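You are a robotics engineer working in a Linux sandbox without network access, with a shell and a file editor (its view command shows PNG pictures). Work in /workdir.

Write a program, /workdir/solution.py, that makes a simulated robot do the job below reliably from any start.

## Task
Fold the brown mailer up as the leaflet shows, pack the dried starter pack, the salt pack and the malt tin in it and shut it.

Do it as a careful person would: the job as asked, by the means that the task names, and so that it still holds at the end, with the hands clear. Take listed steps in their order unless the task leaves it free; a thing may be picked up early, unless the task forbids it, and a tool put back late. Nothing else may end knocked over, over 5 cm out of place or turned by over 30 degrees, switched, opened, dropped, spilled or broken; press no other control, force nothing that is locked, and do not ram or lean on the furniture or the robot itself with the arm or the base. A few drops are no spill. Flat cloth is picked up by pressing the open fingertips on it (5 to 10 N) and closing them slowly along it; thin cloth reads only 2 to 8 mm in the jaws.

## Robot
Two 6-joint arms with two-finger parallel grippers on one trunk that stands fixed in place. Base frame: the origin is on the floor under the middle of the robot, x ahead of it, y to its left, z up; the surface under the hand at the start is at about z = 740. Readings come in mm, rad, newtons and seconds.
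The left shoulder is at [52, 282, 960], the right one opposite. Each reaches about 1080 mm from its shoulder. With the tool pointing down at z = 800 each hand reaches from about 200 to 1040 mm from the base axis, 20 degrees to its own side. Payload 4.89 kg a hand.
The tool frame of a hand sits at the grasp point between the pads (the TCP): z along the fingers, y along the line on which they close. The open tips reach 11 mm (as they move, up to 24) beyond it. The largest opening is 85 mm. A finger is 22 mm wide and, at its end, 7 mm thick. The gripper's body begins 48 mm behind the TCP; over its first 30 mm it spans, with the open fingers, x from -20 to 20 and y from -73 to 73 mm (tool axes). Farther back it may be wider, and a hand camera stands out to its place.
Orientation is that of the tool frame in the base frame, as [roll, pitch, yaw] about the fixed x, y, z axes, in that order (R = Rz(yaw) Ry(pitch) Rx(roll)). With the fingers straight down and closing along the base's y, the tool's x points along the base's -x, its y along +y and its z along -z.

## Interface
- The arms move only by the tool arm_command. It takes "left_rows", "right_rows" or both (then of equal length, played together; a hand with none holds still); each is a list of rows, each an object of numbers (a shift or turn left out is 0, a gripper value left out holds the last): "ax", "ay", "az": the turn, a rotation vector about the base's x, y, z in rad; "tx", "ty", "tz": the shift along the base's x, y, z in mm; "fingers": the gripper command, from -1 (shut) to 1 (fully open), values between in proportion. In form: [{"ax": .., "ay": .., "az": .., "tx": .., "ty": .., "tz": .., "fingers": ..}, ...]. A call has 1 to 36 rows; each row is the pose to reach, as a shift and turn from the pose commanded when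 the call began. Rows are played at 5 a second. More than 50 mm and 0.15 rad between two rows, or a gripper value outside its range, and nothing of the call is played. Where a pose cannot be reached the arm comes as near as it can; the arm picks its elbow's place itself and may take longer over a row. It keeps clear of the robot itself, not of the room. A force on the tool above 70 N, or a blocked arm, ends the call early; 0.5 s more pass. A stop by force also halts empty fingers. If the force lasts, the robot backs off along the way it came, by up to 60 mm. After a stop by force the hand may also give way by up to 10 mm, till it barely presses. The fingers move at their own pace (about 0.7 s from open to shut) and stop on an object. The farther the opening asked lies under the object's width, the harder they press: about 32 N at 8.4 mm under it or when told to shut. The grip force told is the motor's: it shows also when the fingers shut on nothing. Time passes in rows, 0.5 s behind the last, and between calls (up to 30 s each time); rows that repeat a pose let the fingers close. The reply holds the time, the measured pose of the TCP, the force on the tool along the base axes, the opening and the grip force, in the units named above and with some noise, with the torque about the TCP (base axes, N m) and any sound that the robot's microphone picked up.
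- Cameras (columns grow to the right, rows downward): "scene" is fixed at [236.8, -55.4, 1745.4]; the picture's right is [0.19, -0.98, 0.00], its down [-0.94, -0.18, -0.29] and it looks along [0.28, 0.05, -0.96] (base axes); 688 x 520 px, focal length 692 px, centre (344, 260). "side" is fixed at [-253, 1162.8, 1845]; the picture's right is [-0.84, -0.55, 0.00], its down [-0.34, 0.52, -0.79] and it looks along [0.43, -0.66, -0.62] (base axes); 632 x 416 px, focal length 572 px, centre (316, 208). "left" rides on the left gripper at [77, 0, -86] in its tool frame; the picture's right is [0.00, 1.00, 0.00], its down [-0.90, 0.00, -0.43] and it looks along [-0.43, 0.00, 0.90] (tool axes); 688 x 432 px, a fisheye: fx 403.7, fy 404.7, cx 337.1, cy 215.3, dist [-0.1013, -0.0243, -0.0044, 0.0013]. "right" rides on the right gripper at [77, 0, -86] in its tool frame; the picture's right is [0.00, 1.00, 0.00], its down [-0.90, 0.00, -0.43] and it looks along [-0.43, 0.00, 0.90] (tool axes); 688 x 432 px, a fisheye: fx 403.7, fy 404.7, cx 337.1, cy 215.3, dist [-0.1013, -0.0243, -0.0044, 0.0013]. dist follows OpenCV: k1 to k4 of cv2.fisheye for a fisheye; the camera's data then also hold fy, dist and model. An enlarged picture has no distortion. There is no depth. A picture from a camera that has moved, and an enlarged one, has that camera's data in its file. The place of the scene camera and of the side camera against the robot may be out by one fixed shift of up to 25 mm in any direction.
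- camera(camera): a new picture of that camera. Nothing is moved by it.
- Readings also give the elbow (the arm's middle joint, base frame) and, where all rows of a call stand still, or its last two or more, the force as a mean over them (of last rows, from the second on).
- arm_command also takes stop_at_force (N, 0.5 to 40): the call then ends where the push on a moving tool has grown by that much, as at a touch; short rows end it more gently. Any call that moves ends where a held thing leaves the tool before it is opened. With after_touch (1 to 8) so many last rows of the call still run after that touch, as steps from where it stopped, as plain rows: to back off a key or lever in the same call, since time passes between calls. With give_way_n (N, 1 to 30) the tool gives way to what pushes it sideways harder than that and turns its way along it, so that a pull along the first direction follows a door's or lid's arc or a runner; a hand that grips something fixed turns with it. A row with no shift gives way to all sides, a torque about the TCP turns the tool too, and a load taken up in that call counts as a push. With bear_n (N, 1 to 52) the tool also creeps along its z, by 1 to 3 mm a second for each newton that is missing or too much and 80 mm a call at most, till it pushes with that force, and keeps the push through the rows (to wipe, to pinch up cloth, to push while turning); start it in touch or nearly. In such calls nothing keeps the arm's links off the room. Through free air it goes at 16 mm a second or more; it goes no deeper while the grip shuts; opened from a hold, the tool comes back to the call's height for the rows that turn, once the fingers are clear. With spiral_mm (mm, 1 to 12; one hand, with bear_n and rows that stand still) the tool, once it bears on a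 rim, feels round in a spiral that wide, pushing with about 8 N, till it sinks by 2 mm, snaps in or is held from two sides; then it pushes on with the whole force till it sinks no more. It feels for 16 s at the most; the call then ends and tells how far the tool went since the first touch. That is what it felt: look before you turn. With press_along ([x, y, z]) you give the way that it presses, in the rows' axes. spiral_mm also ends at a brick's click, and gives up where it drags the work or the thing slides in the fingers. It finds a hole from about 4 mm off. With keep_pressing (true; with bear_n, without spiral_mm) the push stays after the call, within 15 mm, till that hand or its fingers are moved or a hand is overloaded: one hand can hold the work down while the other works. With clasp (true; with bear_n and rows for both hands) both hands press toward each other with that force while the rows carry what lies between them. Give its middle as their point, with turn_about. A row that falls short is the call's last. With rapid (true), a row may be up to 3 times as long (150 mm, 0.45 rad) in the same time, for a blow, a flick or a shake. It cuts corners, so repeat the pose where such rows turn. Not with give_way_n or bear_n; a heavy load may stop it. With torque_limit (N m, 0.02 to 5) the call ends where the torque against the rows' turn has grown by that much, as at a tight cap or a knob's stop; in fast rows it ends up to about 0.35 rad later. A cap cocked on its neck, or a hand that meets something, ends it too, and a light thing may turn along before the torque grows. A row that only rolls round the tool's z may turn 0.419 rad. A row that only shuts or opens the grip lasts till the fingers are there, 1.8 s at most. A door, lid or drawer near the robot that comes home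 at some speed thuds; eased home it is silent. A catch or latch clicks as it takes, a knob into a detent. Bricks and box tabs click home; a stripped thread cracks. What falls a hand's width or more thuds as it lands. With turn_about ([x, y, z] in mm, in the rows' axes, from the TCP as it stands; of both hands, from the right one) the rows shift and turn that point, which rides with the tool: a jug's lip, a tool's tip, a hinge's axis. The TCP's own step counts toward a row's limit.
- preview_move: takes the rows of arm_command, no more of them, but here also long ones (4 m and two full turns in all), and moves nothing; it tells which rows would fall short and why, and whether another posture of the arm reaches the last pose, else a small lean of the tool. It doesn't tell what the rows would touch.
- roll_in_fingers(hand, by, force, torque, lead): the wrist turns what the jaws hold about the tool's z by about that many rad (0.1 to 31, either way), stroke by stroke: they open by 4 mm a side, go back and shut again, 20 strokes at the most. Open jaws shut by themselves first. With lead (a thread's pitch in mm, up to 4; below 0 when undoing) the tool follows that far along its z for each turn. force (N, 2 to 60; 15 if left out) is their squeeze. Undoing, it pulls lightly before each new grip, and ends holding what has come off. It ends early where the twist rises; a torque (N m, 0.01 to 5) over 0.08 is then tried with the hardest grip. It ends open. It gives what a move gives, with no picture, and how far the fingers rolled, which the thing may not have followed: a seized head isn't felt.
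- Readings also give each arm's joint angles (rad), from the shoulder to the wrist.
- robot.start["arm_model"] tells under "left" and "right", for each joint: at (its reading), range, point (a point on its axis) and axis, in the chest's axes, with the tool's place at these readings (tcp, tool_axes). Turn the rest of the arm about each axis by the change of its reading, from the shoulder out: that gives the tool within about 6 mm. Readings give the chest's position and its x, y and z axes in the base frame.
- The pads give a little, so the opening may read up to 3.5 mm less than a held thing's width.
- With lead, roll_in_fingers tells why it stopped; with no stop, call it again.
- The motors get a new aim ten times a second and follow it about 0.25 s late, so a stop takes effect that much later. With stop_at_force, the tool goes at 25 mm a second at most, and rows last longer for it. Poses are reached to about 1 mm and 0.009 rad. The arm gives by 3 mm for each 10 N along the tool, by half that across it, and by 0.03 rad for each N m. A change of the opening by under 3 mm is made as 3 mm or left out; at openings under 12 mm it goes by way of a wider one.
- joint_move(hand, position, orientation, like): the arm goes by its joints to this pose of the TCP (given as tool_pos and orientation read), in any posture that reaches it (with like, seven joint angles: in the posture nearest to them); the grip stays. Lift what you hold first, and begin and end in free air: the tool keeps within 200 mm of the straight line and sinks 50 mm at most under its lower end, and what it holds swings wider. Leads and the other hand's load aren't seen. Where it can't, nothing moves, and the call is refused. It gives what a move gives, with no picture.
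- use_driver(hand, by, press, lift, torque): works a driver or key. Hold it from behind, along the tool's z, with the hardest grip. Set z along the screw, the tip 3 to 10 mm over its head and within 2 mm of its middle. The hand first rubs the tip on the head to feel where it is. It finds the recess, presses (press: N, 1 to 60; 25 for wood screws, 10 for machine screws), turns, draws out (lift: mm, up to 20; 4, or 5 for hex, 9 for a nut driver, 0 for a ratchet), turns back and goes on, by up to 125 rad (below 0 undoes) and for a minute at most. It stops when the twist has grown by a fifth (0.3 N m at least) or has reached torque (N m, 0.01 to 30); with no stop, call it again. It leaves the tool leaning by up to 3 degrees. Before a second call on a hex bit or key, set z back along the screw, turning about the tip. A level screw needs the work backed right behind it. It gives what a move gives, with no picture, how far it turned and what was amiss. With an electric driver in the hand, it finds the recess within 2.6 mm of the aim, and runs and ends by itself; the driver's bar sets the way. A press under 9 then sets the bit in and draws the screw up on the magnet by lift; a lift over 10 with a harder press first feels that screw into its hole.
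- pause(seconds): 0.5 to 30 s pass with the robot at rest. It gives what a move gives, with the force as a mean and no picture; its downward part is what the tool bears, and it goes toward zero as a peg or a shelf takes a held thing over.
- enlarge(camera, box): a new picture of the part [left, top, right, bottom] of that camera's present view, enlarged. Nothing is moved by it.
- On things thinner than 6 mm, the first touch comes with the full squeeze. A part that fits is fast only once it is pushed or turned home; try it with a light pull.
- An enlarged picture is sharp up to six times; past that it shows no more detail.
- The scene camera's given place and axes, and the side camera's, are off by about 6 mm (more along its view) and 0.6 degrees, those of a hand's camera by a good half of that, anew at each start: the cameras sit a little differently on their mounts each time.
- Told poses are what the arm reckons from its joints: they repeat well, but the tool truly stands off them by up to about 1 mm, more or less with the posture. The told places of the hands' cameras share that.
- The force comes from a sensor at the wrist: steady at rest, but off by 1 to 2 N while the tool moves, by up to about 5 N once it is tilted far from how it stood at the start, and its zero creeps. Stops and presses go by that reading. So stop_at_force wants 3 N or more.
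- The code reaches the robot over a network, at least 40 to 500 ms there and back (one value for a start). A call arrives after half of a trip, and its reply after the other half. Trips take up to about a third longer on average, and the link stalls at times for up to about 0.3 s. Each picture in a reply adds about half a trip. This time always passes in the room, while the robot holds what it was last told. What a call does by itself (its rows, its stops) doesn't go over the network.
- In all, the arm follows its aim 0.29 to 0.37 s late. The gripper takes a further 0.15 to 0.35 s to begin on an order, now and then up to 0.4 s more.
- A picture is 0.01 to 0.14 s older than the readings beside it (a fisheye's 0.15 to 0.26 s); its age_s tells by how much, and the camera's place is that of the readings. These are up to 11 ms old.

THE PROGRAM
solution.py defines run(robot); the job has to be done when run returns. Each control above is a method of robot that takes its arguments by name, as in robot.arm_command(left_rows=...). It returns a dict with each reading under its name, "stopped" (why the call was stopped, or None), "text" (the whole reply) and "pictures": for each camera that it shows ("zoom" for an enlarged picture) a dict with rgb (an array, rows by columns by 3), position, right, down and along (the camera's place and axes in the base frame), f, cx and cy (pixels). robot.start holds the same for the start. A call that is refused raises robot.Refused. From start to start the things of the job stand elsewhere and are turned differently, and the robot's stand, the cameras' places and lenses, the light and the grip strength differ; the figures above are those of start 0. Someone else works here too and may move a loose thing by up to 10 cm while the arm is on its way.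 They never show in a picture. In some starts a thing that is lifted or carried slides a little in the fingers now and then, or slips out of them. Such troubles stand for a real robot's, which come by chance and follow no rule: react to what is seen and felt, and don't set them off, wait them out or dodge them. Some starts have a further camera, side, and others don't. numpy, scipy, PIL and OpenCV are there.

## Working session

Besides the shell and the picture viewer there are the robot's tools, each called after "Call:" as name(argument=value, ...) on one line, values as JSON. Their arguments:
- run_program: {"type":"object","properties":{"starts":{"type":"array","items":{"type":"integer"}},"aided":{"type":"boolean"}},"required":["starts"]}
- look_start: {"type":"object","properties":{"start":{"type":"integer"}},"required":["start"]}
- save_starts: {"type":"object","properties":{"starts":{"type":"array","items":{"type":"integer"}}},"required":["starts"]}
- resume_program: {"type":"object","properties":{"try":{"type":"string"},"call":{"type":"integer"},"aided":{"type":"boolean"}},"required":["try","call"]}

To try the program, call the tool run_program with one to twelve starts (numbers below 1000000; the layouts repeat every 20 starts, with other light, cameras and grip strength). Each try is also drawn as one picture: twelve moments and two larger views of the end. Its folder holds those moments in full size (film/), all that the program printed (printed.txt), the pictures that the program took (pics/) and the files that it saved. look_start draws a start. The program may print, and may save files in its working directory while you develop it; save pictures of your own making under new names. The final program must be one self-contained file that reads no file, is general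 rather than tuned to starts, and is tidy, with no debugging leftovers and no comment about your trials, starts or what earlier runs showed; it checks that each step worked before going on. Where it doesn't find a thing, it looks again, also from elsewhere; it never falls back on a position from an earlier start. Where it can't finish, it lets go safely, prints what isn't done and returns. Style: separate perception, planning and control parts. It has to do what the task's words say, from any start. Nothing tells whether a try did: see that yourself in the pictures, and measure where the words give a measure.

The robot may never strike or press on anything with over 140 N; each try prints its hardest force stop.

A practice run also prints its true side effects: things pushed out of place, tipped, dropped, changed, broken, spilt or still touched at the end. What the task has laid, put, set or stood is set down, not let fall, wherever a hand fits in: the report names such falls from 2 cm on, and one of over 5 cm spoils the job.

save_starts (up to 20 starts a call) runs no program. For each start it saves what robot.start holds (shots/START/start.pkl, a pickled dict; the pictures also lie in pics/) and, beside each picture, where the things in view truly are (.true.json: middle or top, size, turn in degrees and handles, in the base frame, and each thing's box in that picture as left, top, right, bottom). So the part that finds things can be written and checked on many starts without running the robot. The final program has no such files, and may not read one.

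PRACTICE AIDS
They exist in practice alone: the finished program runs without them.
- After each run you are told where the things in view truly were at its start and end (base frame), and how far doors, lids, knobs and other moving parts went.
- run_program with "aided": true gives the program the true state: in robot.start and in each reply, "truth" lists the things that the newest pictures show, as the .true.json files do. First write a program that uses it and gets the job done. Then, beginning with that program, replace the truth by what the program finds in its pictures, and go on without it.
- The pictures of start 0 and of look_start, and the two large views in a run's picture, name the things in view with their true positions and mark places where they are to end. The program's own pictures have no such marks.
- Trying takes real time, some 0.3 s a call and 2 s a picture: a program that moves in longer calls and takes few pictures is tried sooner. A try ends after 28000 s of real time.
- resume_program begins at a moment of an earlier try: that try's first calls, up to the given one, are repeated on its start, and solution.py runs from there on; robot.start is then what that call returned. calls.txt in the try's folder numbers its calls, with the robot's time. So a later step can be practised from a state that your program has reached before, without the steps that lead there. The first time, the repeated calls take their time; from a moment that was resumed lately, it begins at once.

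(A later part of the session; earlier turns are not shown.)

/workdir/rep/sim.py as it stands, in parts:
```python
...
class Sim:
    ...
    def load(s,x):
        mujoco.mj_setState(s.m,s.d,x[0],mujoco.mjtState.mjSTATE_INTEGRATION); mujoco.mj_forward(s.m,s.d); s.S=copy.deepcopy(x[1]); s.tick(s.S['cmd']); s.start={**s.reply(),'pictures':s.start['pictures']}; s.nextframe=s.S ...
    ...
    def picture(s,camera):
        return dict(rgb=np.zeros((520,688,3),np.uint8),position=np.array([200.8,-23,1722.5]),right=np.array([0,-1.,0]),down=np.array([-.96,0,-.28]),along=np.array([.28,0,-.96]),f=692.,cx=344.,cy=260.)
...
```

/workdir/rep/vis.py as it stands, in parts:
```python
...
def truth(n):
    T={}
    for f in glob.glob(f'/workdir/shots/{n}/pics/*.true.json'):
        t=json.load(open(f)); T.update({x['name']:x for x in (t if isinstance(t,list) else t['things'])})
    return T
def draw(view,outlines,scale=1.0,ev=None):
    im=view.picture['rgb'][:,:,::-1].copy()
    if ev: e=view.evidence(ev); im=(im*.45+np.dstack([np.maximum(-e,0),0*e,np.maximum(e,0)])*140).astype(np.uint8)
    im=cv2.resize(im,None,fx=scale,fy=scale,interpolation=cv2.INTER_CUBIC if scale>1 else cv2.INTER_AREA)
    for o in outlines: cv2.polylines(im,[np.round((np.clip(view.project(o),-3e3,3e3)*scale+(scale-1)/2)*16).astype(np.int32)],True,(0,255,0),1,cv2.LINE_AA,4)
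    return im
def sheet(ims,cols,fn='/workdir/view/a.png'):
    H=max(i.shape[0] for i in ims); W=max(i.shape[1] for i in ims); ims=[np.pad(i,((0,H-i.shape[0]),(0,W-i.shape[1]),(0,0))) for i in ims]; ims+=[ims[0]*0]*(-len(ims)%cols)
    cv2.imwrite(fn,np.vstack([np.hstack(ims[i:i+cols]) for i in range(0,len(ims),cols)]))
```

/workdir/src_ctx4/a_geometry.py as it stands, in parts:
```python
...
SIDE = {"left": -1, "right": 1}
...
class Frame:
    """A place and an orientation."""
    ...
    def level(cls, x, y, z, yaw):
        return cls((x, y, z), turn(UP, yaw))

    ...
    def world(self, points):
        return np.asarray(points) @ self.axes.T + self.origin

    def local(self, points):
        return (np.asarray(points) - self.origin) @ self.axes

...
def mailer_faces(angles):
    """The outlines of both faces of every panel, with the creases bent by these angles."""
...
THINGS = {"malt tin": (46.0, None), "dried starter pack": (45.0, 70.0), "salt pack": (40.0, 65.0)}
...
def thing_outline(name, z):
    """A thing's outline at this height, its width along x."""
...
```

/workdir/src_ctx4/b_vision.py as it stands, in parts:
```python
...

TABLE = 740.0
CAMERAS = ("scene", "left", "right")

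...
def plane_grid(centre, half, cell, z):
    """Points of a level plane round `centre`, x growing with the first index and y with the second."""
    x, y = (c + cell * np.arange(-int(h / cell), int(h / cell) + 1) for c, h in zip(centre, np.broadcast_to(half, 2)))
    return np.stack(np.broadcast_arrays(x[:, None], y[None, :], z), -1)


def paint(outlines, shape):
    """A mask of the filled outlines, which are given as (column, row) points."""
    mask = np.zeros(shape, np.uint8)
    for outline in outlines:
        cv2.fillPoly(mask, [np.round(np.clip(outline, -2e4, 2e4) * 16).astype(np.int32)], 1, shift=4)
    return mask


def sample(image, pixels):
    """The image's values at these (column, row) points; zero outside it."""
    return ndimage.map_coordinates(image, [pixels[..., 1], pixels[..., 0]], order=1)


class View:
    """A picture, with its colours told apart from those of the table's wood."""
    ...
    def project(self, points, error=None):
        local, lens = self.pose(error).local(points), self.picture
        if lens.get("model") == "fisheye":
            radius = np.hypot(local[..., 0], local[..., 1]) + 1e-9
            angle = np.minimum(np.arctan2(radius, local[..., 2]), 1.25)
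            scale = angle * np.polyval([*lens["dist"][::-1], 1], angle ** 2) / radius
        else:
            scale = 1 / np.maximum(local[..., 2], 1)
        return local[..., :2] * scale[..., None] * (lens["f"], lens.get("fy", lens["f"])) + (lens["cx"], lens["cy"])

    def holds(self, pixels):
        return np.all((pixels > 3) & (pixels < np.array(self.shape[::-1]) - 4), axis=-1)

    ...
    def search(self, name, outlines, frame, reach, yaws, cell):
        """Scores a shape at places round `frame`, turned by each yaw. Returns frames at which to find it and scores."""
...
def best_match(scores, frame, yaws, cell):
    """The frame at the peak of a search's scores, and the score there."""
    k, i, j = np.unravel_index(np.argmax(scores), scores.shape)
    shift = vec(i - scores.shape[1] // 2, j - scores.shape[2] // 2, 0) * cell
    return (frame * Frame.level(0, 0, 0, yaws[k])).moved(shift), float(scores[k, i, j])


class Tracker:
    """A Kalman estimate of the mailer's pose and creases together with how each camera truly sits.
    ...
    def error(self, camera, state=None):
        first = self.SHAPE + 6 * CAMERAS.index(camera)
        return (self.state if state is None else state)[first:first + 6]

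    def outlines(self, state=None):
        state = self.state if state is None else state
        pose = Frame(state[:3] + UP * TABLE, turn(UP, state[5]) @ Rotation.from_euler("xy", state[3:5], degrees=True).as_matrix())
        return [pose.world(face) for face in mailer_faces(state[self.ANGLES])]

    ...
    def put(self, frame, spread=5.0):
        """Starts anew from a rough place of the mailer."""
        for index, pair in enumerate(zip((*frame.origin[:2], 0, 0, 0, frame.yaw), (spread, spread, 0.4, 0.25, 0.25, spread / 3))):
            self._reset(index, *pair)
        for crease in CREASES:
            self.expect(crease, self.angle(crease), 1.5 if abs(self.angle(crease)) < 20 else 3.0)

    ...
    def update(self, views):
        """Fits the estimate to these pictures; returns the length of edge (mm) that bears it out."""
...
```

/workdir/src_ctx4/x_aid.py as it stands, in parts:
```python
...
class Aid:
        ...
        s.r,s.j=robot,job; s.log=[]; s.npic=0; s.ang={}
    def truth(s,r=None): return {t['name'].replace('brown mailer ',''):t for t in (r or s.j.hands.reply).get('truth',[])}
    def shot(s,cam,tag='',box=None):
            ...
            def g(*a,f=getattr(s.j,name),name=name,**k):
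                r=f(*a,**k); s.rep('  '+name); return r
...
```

View /workdir/view/a.png

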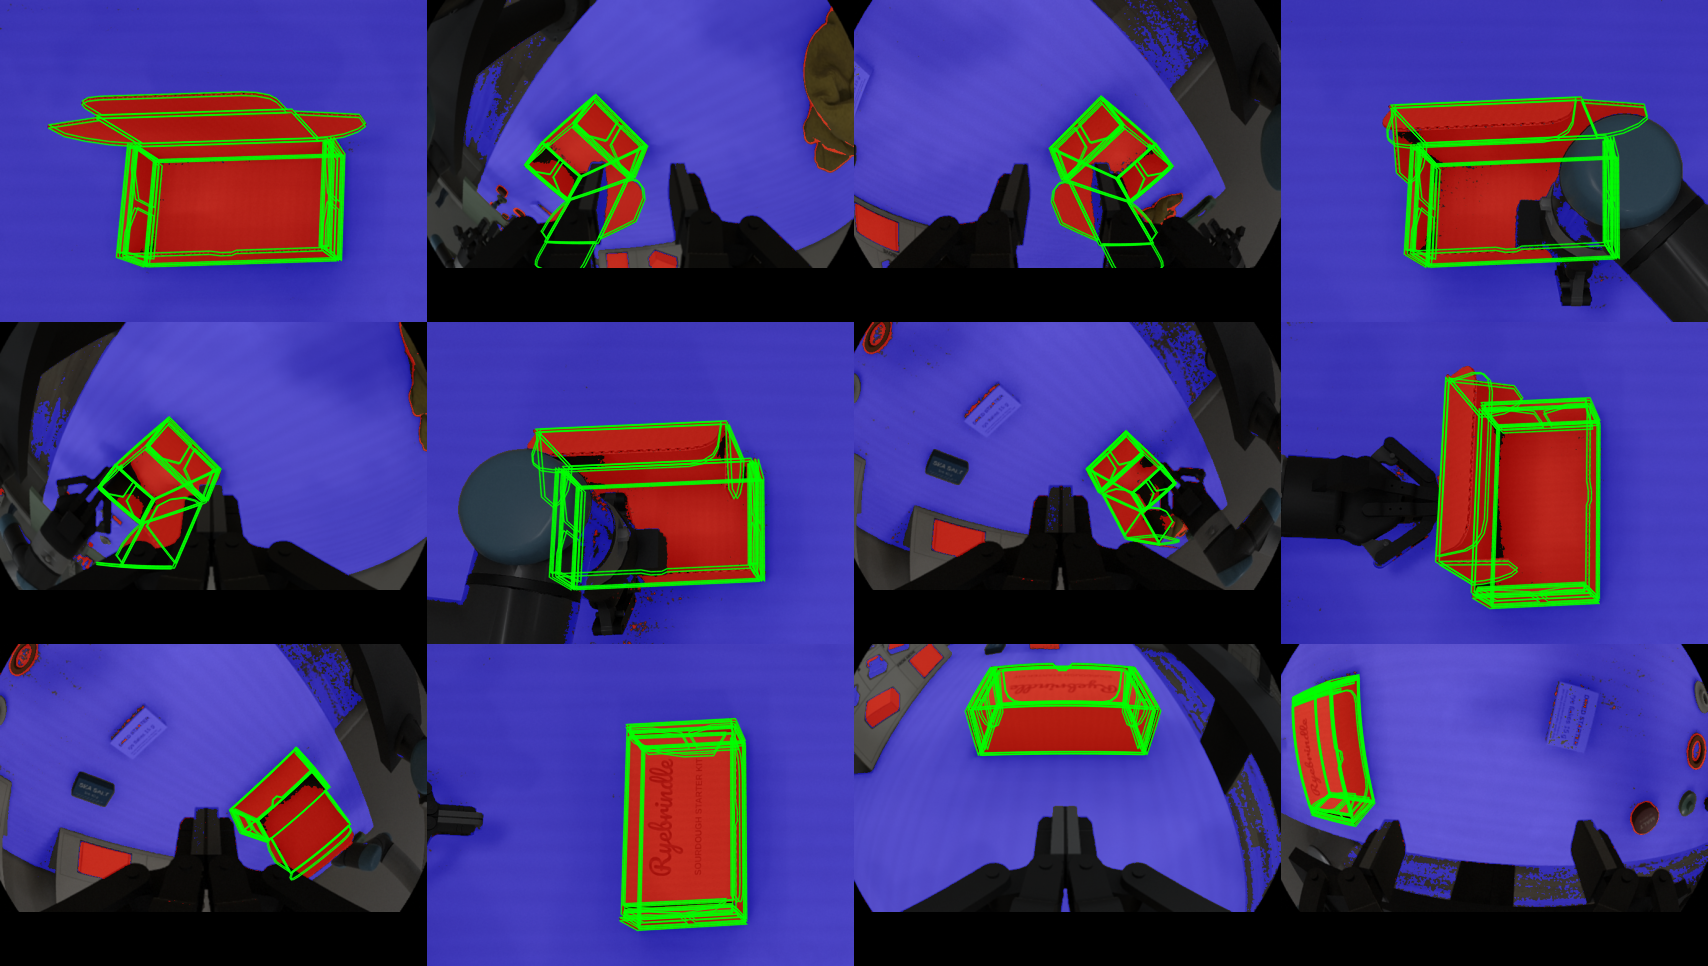

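```bash
cd /workdir && cat > /tmp/p6.py <<'E'
from vis import *
ims=[]
for f in sorted(glob.glob('runs/02[234]_start15/shot_*.pkl')):
    s=pickle.load(open(f,'rb')); T={t['name']:t for t in s['reply'].get('truth',[])}
    if s['cam']=='side': continue
    err=np.array([9,14,-14,0,-.3,0.]) if s['cam']=='scene' else np.zeros(6)
    if s['cam']=='scene' and abs(s['pic']['position'][1])>500: continue
    v=View(s['cam'],s['pic'],err); out=f[5:8]+f[-8:-4]+' %-6s %-6s'%(s['tag'][:6],s['cam']); O=[]; show=False
    for name in THINGS:
        if name not in T: continue
        t=T[name]; z=t['centre'][2]-8.5
        if z>750 or not v.holds(v.project(np.array(t['centre'],float))): continue
        f0=Frame.level(*t['centre'][:2],z,t['yaw']-90); yaws=np.arange(-15,16,3.) if THINGS[name][1] else [0]; top=[thing_outline(name,h) for h in (0,6,12,17)]
        S2=v.search(name,top,f0,(60,60),yaws,1.5); g,sc=best_match(S2,f0,yaws,1.5); O.append(g.world(top[-1]))
        px=v.project(f0.world(thing_outline(name,17)*[.8,.8,1])); m=paint([px],v.shape)>0
        out+=' | %s%s %.2f %s %2.0f r%.3f y%.2f l%.2f'%(name[:2],'*' if z>741.5 else ' ',sc,(g.origin-f0.origin)[:2],g.yaw-f0.yaw,*[np.median(c[m]) for c in(v.red,v.yellow,v.light)]); show|=name[0]=='d' or z>741.5
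    if O: print(out)
    if show: ims.append(draw(v,O,.5,'dried starter pack'))
sheet(ims[:20],5)
E
./r /tmp/p6.py
```

```text
022_006 malt t scene  | ma  0.13 [-60.   -4.5]  0 r-0.100 y-0.18 l-0.74 | dr  0.13 [27. 60.] -15 r-0.436 y-0.37 l0.14 | sa  0.79 [ 1.5 -1.5]  0 r-0.405 y-0.48 l-0.53
022_007 held   right  | dr  0.35 [33. 21.]  0 r-0.027 y0.01 l0.11 | sa  0.18 [-60.  -31.5]  3 r-0.008 y-0.04 l-1.82
022_008 put    right  | ma* 0.31 [16.5  0. ]  0 r0.763 y0.11 l-2.16 | sa  0.62 [ 10.5 -13.5] -15 r-0.445 y-0.53 l-0.64
022_009 dried  scene  | ma* 0.77 [0. 0.]  0 r0.619 y-0.05 l-1.19 | dr  0.59 [ 3. -3.]  0 r-0.027 y0.00 l0.08 | sa  0.86 [ 0.  -1.5]  0 r-0.404 y-0.50 l-0.53
022_010 held   right  | sa  0.65 [10.5 -1.5]  0 r-0.503 y-0.58 l-0.68
022_011 put    right  | ma* 0.40 [ 4.5 -6. ]  0 r0.894 y0.03 l-1.75 | sa  0.62 [ 15.  -13.5] 12 r-0.436 y-0.54 l-0.67
022_012 salt p scene  | ma* 0.13 [-1.5  0. ]  0 r-0.413 y-0.38 l0.12 | dr  0.36 [7.5 3. ] -9 r-0.055 y-0.09 l-0.68 | sa  0.85 [ 0.  -1.5]  0 r-0.407 y-0.49 l-0.52
022_014 put    right  | ma* 0.25 [ 4.5 -3. ]  0 r-0.005 y-0.15 l-1.85 | sa* 0.57 [15.  -1.5]  0 r-0.508 y-0.56 l-1.71
022_015 packed scene  | ma* 0.69 [1.5 1.5]  0 r0.730 y-0.11 l-1.29 | sa* 0.79 [0. 0.]  0 r-0.454 y-0.58 l-0.69
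022_016 packed scene  | ma* 0.69 [1.5 1.5]  0 r0.728 y-0.06 l-1.29 | sa* 0.78 [0. 0.]  0 r-0.432 y-0.52 l-0.68
022_017 flap   scene  | ma* 0.14 [-40.5  51. ]  0 r-0.403 y-0.38 l0.13 | sa* 0.42 [ 31.5 -45. ]  3 r-0.380 y-0.38 l-0.01
022_018 lwing  scene  | ma* 0.14 [-40.5  52.5]  0 r-0.404 y-0.38 l0.07 | sa* 0.42 [ 31.5 -43.5]  3 r-0.372 y-0.38 l-0.12
022_019 wings  scene  | ma* 0.54 [1.5 0. ]  0 r0.706 y-0.06 l-1.33 | sa* 0.78 [ 0.  -1.5]  0 r-0.435 y-0.52 l-0.72
022_020 wings  scene  | ma* 0.54 [1.5 0. ]  0 r0.738 y-0.10 l-1.35 | sa* 0.79 [ 0.  -1.5]  0 r-0.454 y-0.57 l-0.73
022_021 stop   scene  | ma* 0.53 [1.5 0. ]  0 r0.674 y-0.11 l-1.32 | sa* 0.80 [ 0.  -1.5]  0 r-0.462 y-0.58 l-0.66
022_022 shut   scene  | ma* -0.03 [-36.   -7.5]  0 r0.103 y0.10 l-0.52 | sa* -0.06 [ -4.5 -57. ] 15 r0.100 y0.09 l-0.54
022_023 shut   scene  | ma* -0.02 [-37.5  -9. ]  0 r0.103 y0.10 l-0.53 | sa* -0.06 [ -4.5 -58.5] 15 r0.099 y0.10 l-0.55
023_001        left   | ma* 0.79 [ 0.  -4.5]  0 r0.841 y-0.02 l-1.32 | dr* 0.36 [ 1.5 -4.5] -9 r-0.022 y0.00 l-0.12 | sa  0.14 [-58.5  57. ]  3 r-0.078 y-0.18 l-1.68
023_002 packed scene  | ma* 0.46 [0. 0.]  0 r0.702 y-0.03 l-1.22 | dr* 0.59 [0. 0.]  0 r-0.026 y0.00 l-0.06
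023_003 packed left   | ma* 0.75 [ 0. -3.]  0 r0.846 y-0.02 l-1.33 | dr* 0.38 [ 1.5 -4.5] -9 r-0.023 y-0.00 l-0.11 | sa  0.14 [-58.5  57. ]  3 r-0.075 y-0.17 l-1.70
023_004 packed right  | ma* -0.20 [-49.5  60. ]  0 r0.141 y0.18 l-0.83 | dr* 0.47 [ 6. 18.] -3 r-0.026 y-0.01 l-0.10
023_005 lwing  scene  | ma* 0.19 [ 6. 15.]  0 r0.092 y-0.05 l-0.82 | dr* 0.24 [ 0.  -1.5]  0 r-0.354 y-0.36 l0.10
023_006 lwing  left   | ma* 0.44 [-1.5 -4.5]  0 r0.749 y0.04 l-1.46 | dr* -0.05 [ 60.  -10.5] -15 r0.174 y0.25 l-0.91 | sa  0.10 [-60. -60.] -15 r-0.052 y-0.08 l-1.73
023_007 lwing  right  | ma* 0.14 [-58.5  60. ]  0 r0.126 y0.14 l-0.84 | dr* 0.21 [22.5 28.5]  0 r-0.006 y-0.02 l-1.98
023_008 wings  scene  | ma* 0.25 [3.  4.5]  0 r0.252 y0.01 l-0.86 | dr* 0.58 [0. 0.]  0 r-0.030 y0.00 l-0.11
023_009 wings  left   | ma* 0.50 [-1.5 -6. ]  0 r0.639 y-0.05 l-1.35 | dr* -0.09 [ 24. -60.]  0 r0.152 y0.21 l-0.88 | sa  0.10 [55.5 34.5] 15 r-0.056 y-0.14 l-1.69
023_010 wings  right  | ma* 0.09 [60.  9.]  0 r0.144 y0.19 l-0.88 | dr* 0.47 [ 9. 24.] -3 r-0.026 y-0.00 l-0.17
023_011 stop   scene  | ma* 0.26 [1.5 1.5]  0 r0.242 y-0.01 l-0.86 | dr* 0.38 [16.5  7.5]  0 r-0.027 y0.01 l-0.53
023_012        right  | ma* 0.08 [60.   7.5]  0 r0.145 y0.19 l-0.87 | dr* 0.38 [22.5 24. ] -9 r-0.025 y0.01 l-0.50
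023_013 troubl scene  | ma* 0.26 [1.5 1.5]  0 r0.224 y0.01 l-0.98 | dr* 0.41 [16.5  7.5]  0 r-0.033 y-0.01 l-0.57
024_001        left   | ma  0.55 [ -1.5 -19.5]  0 r0.375 y-0.09 l-0.93 | dr  0.25 [  0.  -25.5] 15 r-0.017 y0.01 l0.07 | sa  0.14 [-58.5  60. ]  3 r-0.054 y-0.13 l-1.71
024_003 walls  left   | ma  0.53 [ -1.5 -18. ]  0 r0.366 y-0.10 l-0.93 | dr  0.31 [ -1.5 -21. ] 15 r-0.018 y0.01 l0.06 | sa  0.13 [-58.5  60. ]  3 r-0.059 y-0.13 l-1.74
024_005        left   | ma  0.20 [  3.  -22.5]  0 r-0.079 y-0.18 l-1.46 | dr  0.20 [  0. -27.]  6 r-0.031 y-0.02 l-1.12 | sa  0.14 [-58.5  57. ]  3 r-0.053 y-0.12 l-1.75
024_007 lwing  left   | ma  0.20 [-34.5  33. ]  0 r-0.087 y-0.18 l-1.80 | dr  0.27 [ -3.  -28.5] -6 r-0.042 y-0.04 l-0.80 | sa  0.14 [ 15. -24.] -15 r-0.056 y-0.11 l-1.73
024_011 wings  right  | dr  0.56 [6. 0.]  0 r-0.021 y0.02 l0.09 | sa  0.90 [ 6.  -1.5]  0 r-0.506 y-0.57 l-0.60
024_014 stop   right  | dr  0.58 [6. 0.]  0 r-0.021 y0.02 l0.08 | sa  0.90 [ 6.  -1.5]  0 r-0.505 y-0.57 l-0.61
024_016 shut   left   | sa  0.54 [ 3. -3.]  3 r-0.445 y-0.53 l-0.61
024_017 shut   right  | ma  0.61 [-1.5 -4.5]  0 r0.266 y-0.21 l-0.73 | dr  0.71 [ 1.5 -1.5]  3 r-0.027 y0.01 l-0.26
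```

View /workdir/view/a.png

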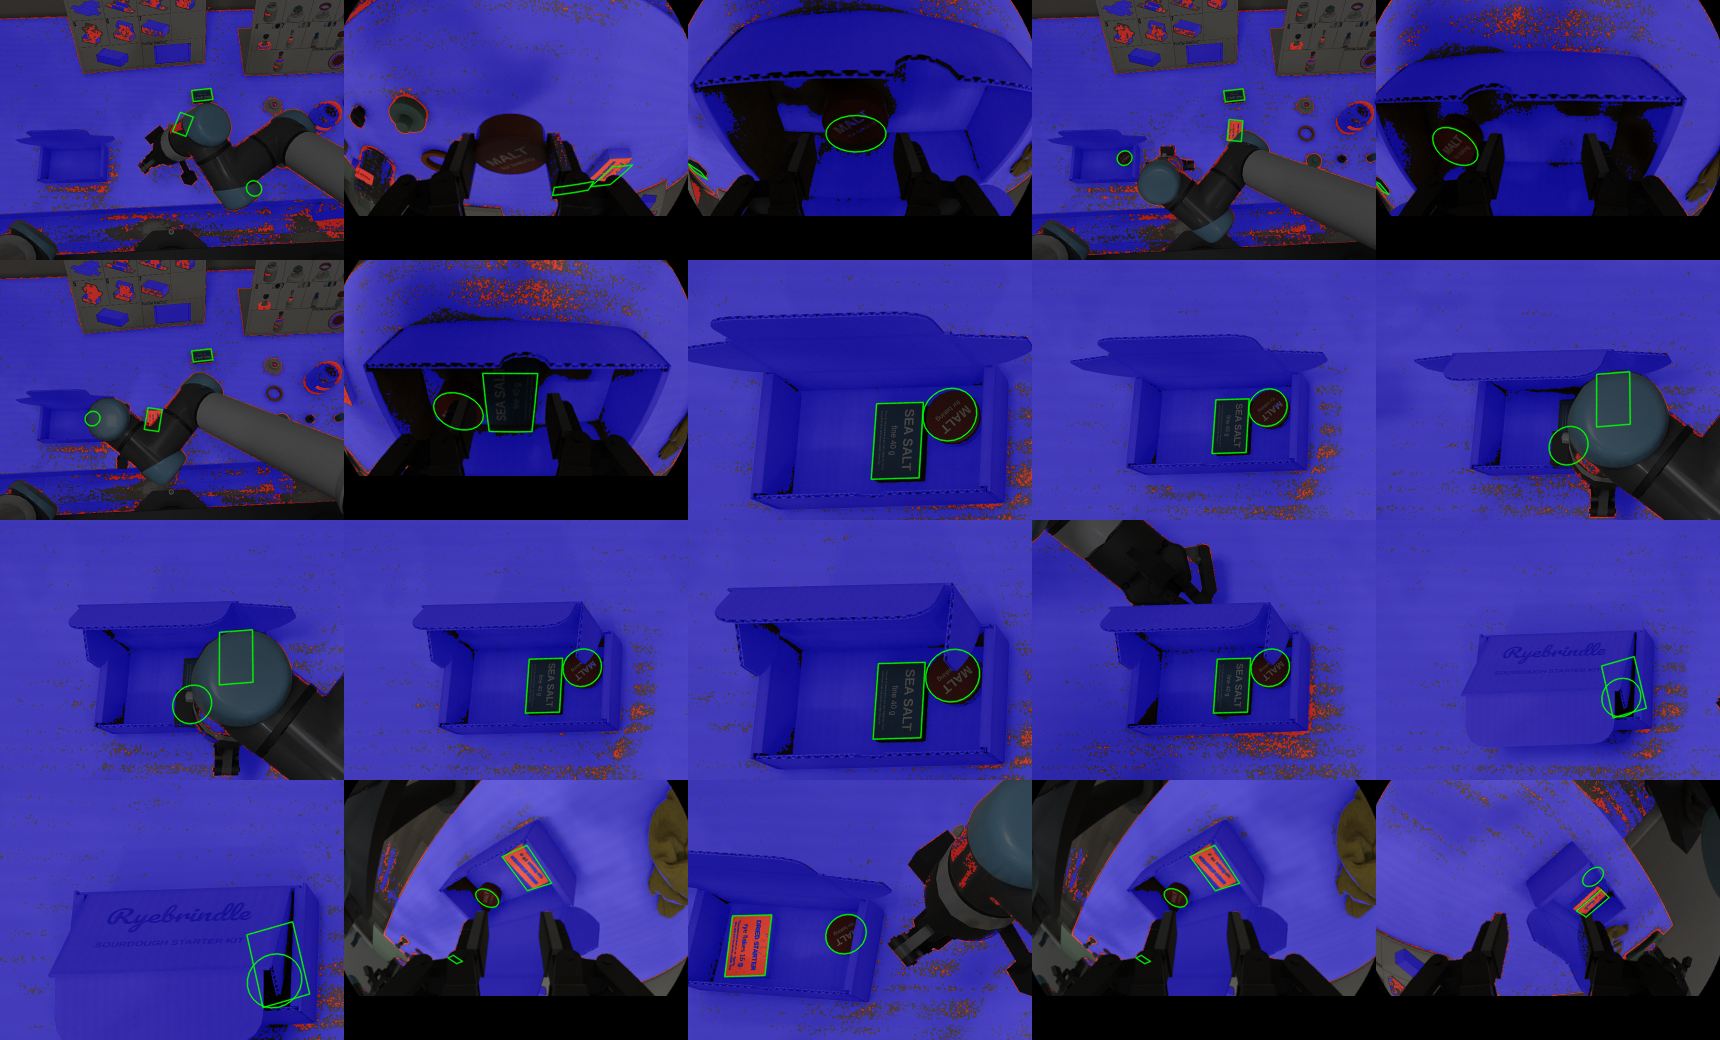

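```bash
cd /workdir && python3 - <<'E'
p='src/b_vision.py'; s=open(p).read()
s=s.replace('''        return local[..., :2] * scale[..., None] * (lens["f"], lens.get("fy", lens["f"])) + (lens["cx"], lens["cy"])''',
'''        return local[..., :2] * scale[..., None] * (lens["f"], lens.get("fy", lens["f"])) + (lens["cx"], lens["cy"]) - 0.5''')
s+='''

class TableMap:
    """Where the table is free, where its near edge runs and where the leaflet bars the way."""

    CELL = 8.0
    SPOTS = plane_grid((520, 150), (440, 650), CELL, TABLE)

    def __init__(self, views, mailer, things):
        x, y = self.SPOTS[..., 0], self.SPOTS[..., 1]
        seen = lambda mask: np.max([sample(mask(view), view.project(self.SPOTS)) for view in views], 0) > 0.5
        cover = lambda outlines: paint([self.cells(each) for each in outlines], x.shape) > 0
        own = ndimage.binary_dilation(cover(mailer), iterations=2)
        self.edge = self._near_edge(seen(lambda view: view.table * (view.light > -0.35)) | own)
        free = ndimage.median_filter(seen(lambda view: view.table) | own | (x < self.edge + 12), 3)
        free &= ~cover(things) & (x > ROBOT_FRONT)
        self.clearance = self.CELL * (ndimage.distance_transform_edt(free) - ndimage.distance_transform_edt(~free)).astype(np.float32)
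        blocks = ndimage.label(~free & (np.abs(y - 230) < 170))[0]
        self.back = x[np.isin(blocks, blocks[-1][blocks[-1] > 0])].min(initial=x.max())

    def cells(self, points):
        """The (column, row) of these points in the map."""
        return (np.asarray(points) - self.SPOTS[0, 0])[..., 1::-1] / self.CELL

    def _near_edge(self, table):
        """For each cell, the x of the straight line at which the table begins."""
        x, y = self.SPOTS[..., 0], self.SPOTS[..., 1]
        lines = [first + slope * y for first in np.arange(120, 480, 4) for slope in np.arange(-0.14, 0.15, 0.02)]
        return max(lines, key=lambda line: np.sum(table * ((np.abs(x - line - 20) < 20) * 1.0 - (np.abs(x - line + 20) < 20))))
'''
s=s.replace('TABLE = 740.0\n','TABLE, ROBOT_FRONT = 740.0, 160.0\n')
open(p,'w').write(s)
E
cat > /tmp/p7.py <<'E'
from vis import *
ims=[]
for n in range(20):
    S=pickle.load(open(f'/workdir/shots/{n}/start.pkl','rb')); T=truth(n); k=Tracker(); v=View('scene',S['pictures']['scene'],k.error('scene'))
    m=T['brown mailer']; ft=Frame.level(*m['centre'][:2],740,m['yaw']); f,sc=best_match(v.search('mailer',mailer_faces(np.zeros(16))[::2],ft,(60,60),[0],2),ft,[0],2)
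    k.error('scene')[:2]+=(ft.origin-f.origin)[:2]; k.put(ft,.7); k.update([v]); t0=time.time()
    V2=[v]+[View(c,S['pictures'][c],k.error(c)) for c in SIDE]
    M=TableMap(V2,k.outlines(),[Frame.level(*T[t]['centre'][:2],740,T[t]['yaw']-90).world(thing_outline(t,0)) for t in THINGS])
    L=[t for f in glob.glob(f'/workdir/shots/{n}/pics/*.true.json') for t in json.load(open(f))['things'] if t['name']=='leaflet' and t['centre'][1]>-250]
    j=M.SPOTS.shape[1]//2; print(n,'edge %.0f slope %.2f back %.0f'%(M.edge[0,j],(M.edge[0,j+1]-M.edge[0,j])/8,M.back),L and (L[0]['centre'][0],L[0]['yaw'],L[0]['centre'][0]-M.back,L[0]['centre'][0]-M.edge[0,j]),'%.2f'%(time.time()-t0))
    im=np.dstack([sample(v.picture['rgb'][:,:,c],v.project(M.SPOTS)) for c in(2,1,0)]); im[M.clearance<0,2]=255; im[np.abs(M.SPOTS[...,0]-M.edge)<4.1]=(0,255,0); im[np.abs(M.SPOTS[...,0]-M.back)<1]=(255,0,0)
    ims.append(cv2.resize(im[::-1,::-1],None,fx=2,fy=2,interpolation=0))
sheet(ims,5)
E
./r /tmp/p7.py
```

```text
0 edge 171 slope -0.14 back 784 (753.0, -88.0, np.float64(-31.0), np.float64(582.0)) 0.34
1 edge 284 slope 0.00 back 888 [] 0.19
2 edge 180 slope 0.00 back 680 (766.0, -91.0, np.float64(86.0), np.float64(586.0)) 0.19
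3 edge 284 slope 0.00 back 760 (854.0, -87.0, np.float64(94.0), np.float64(570.0)) 0.19
4 edge 236 slope 0.00 back 704 (797.0, -93.0, np.float64(93.0), np.float64(561.0)) 0.17
5 edge 228 slope 0.00 back 728 [] 0.25
6 edge 284 slope 0.00 back 736 [] 0.18
7 edge 180 slope 0.00 back 656 (737.0, -96.0, np.float64(81.0), np.float64(557.0)) 0.18
8 edge 332 slope 0.00 back 816 (907.0, -94.0, np.float64(91.0), np.float64(575.0)) 0.18
9 edge 233 slope -0.02 back 688 (797.0, -84.0, np.float64(109.0), np.float64(564.0)) 0.18
10 edge 180 slope 0.00 back 640 (724.0, -97.0, np.float64(84.0), np.float64(544.0)) 0.19
11 edge 276 slope 0.00 back 744 [] 0.19
12 edge 231 slope 0.02 back 704 (803.0, -94.0, np.float64(99.0), np.float64(572.0)) 0.17
13 edge 188 slope 0.00 back 664 [] 0.19
14 edge 284 slope 0.00 back 928 (858.0, -90.0, np.float64(-70.0), np.float64(574.0)) 0.19
15 edge 284 slope 0.00 back 752 [] 0.21
16 edge 235 slope 0.02 back 712 (804.0, -90.0, np.float64(92.0), np.float64(569.0)) 0.18
17 edge 209 slope 0.06 back 664 (756.0, -91.0, np.float64(92.0), np.float64(547.0)) 0.18
18 edge 188 slope 0.00 back 792 (744.0, -88.0, np.float64(-48.0), np.float64(556.0)) 0.19
19 edge 180 slope 0.00 back 800 (743.0, -96.0, np.float64(-57.0), np.float64(563.0)) 0.18
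```

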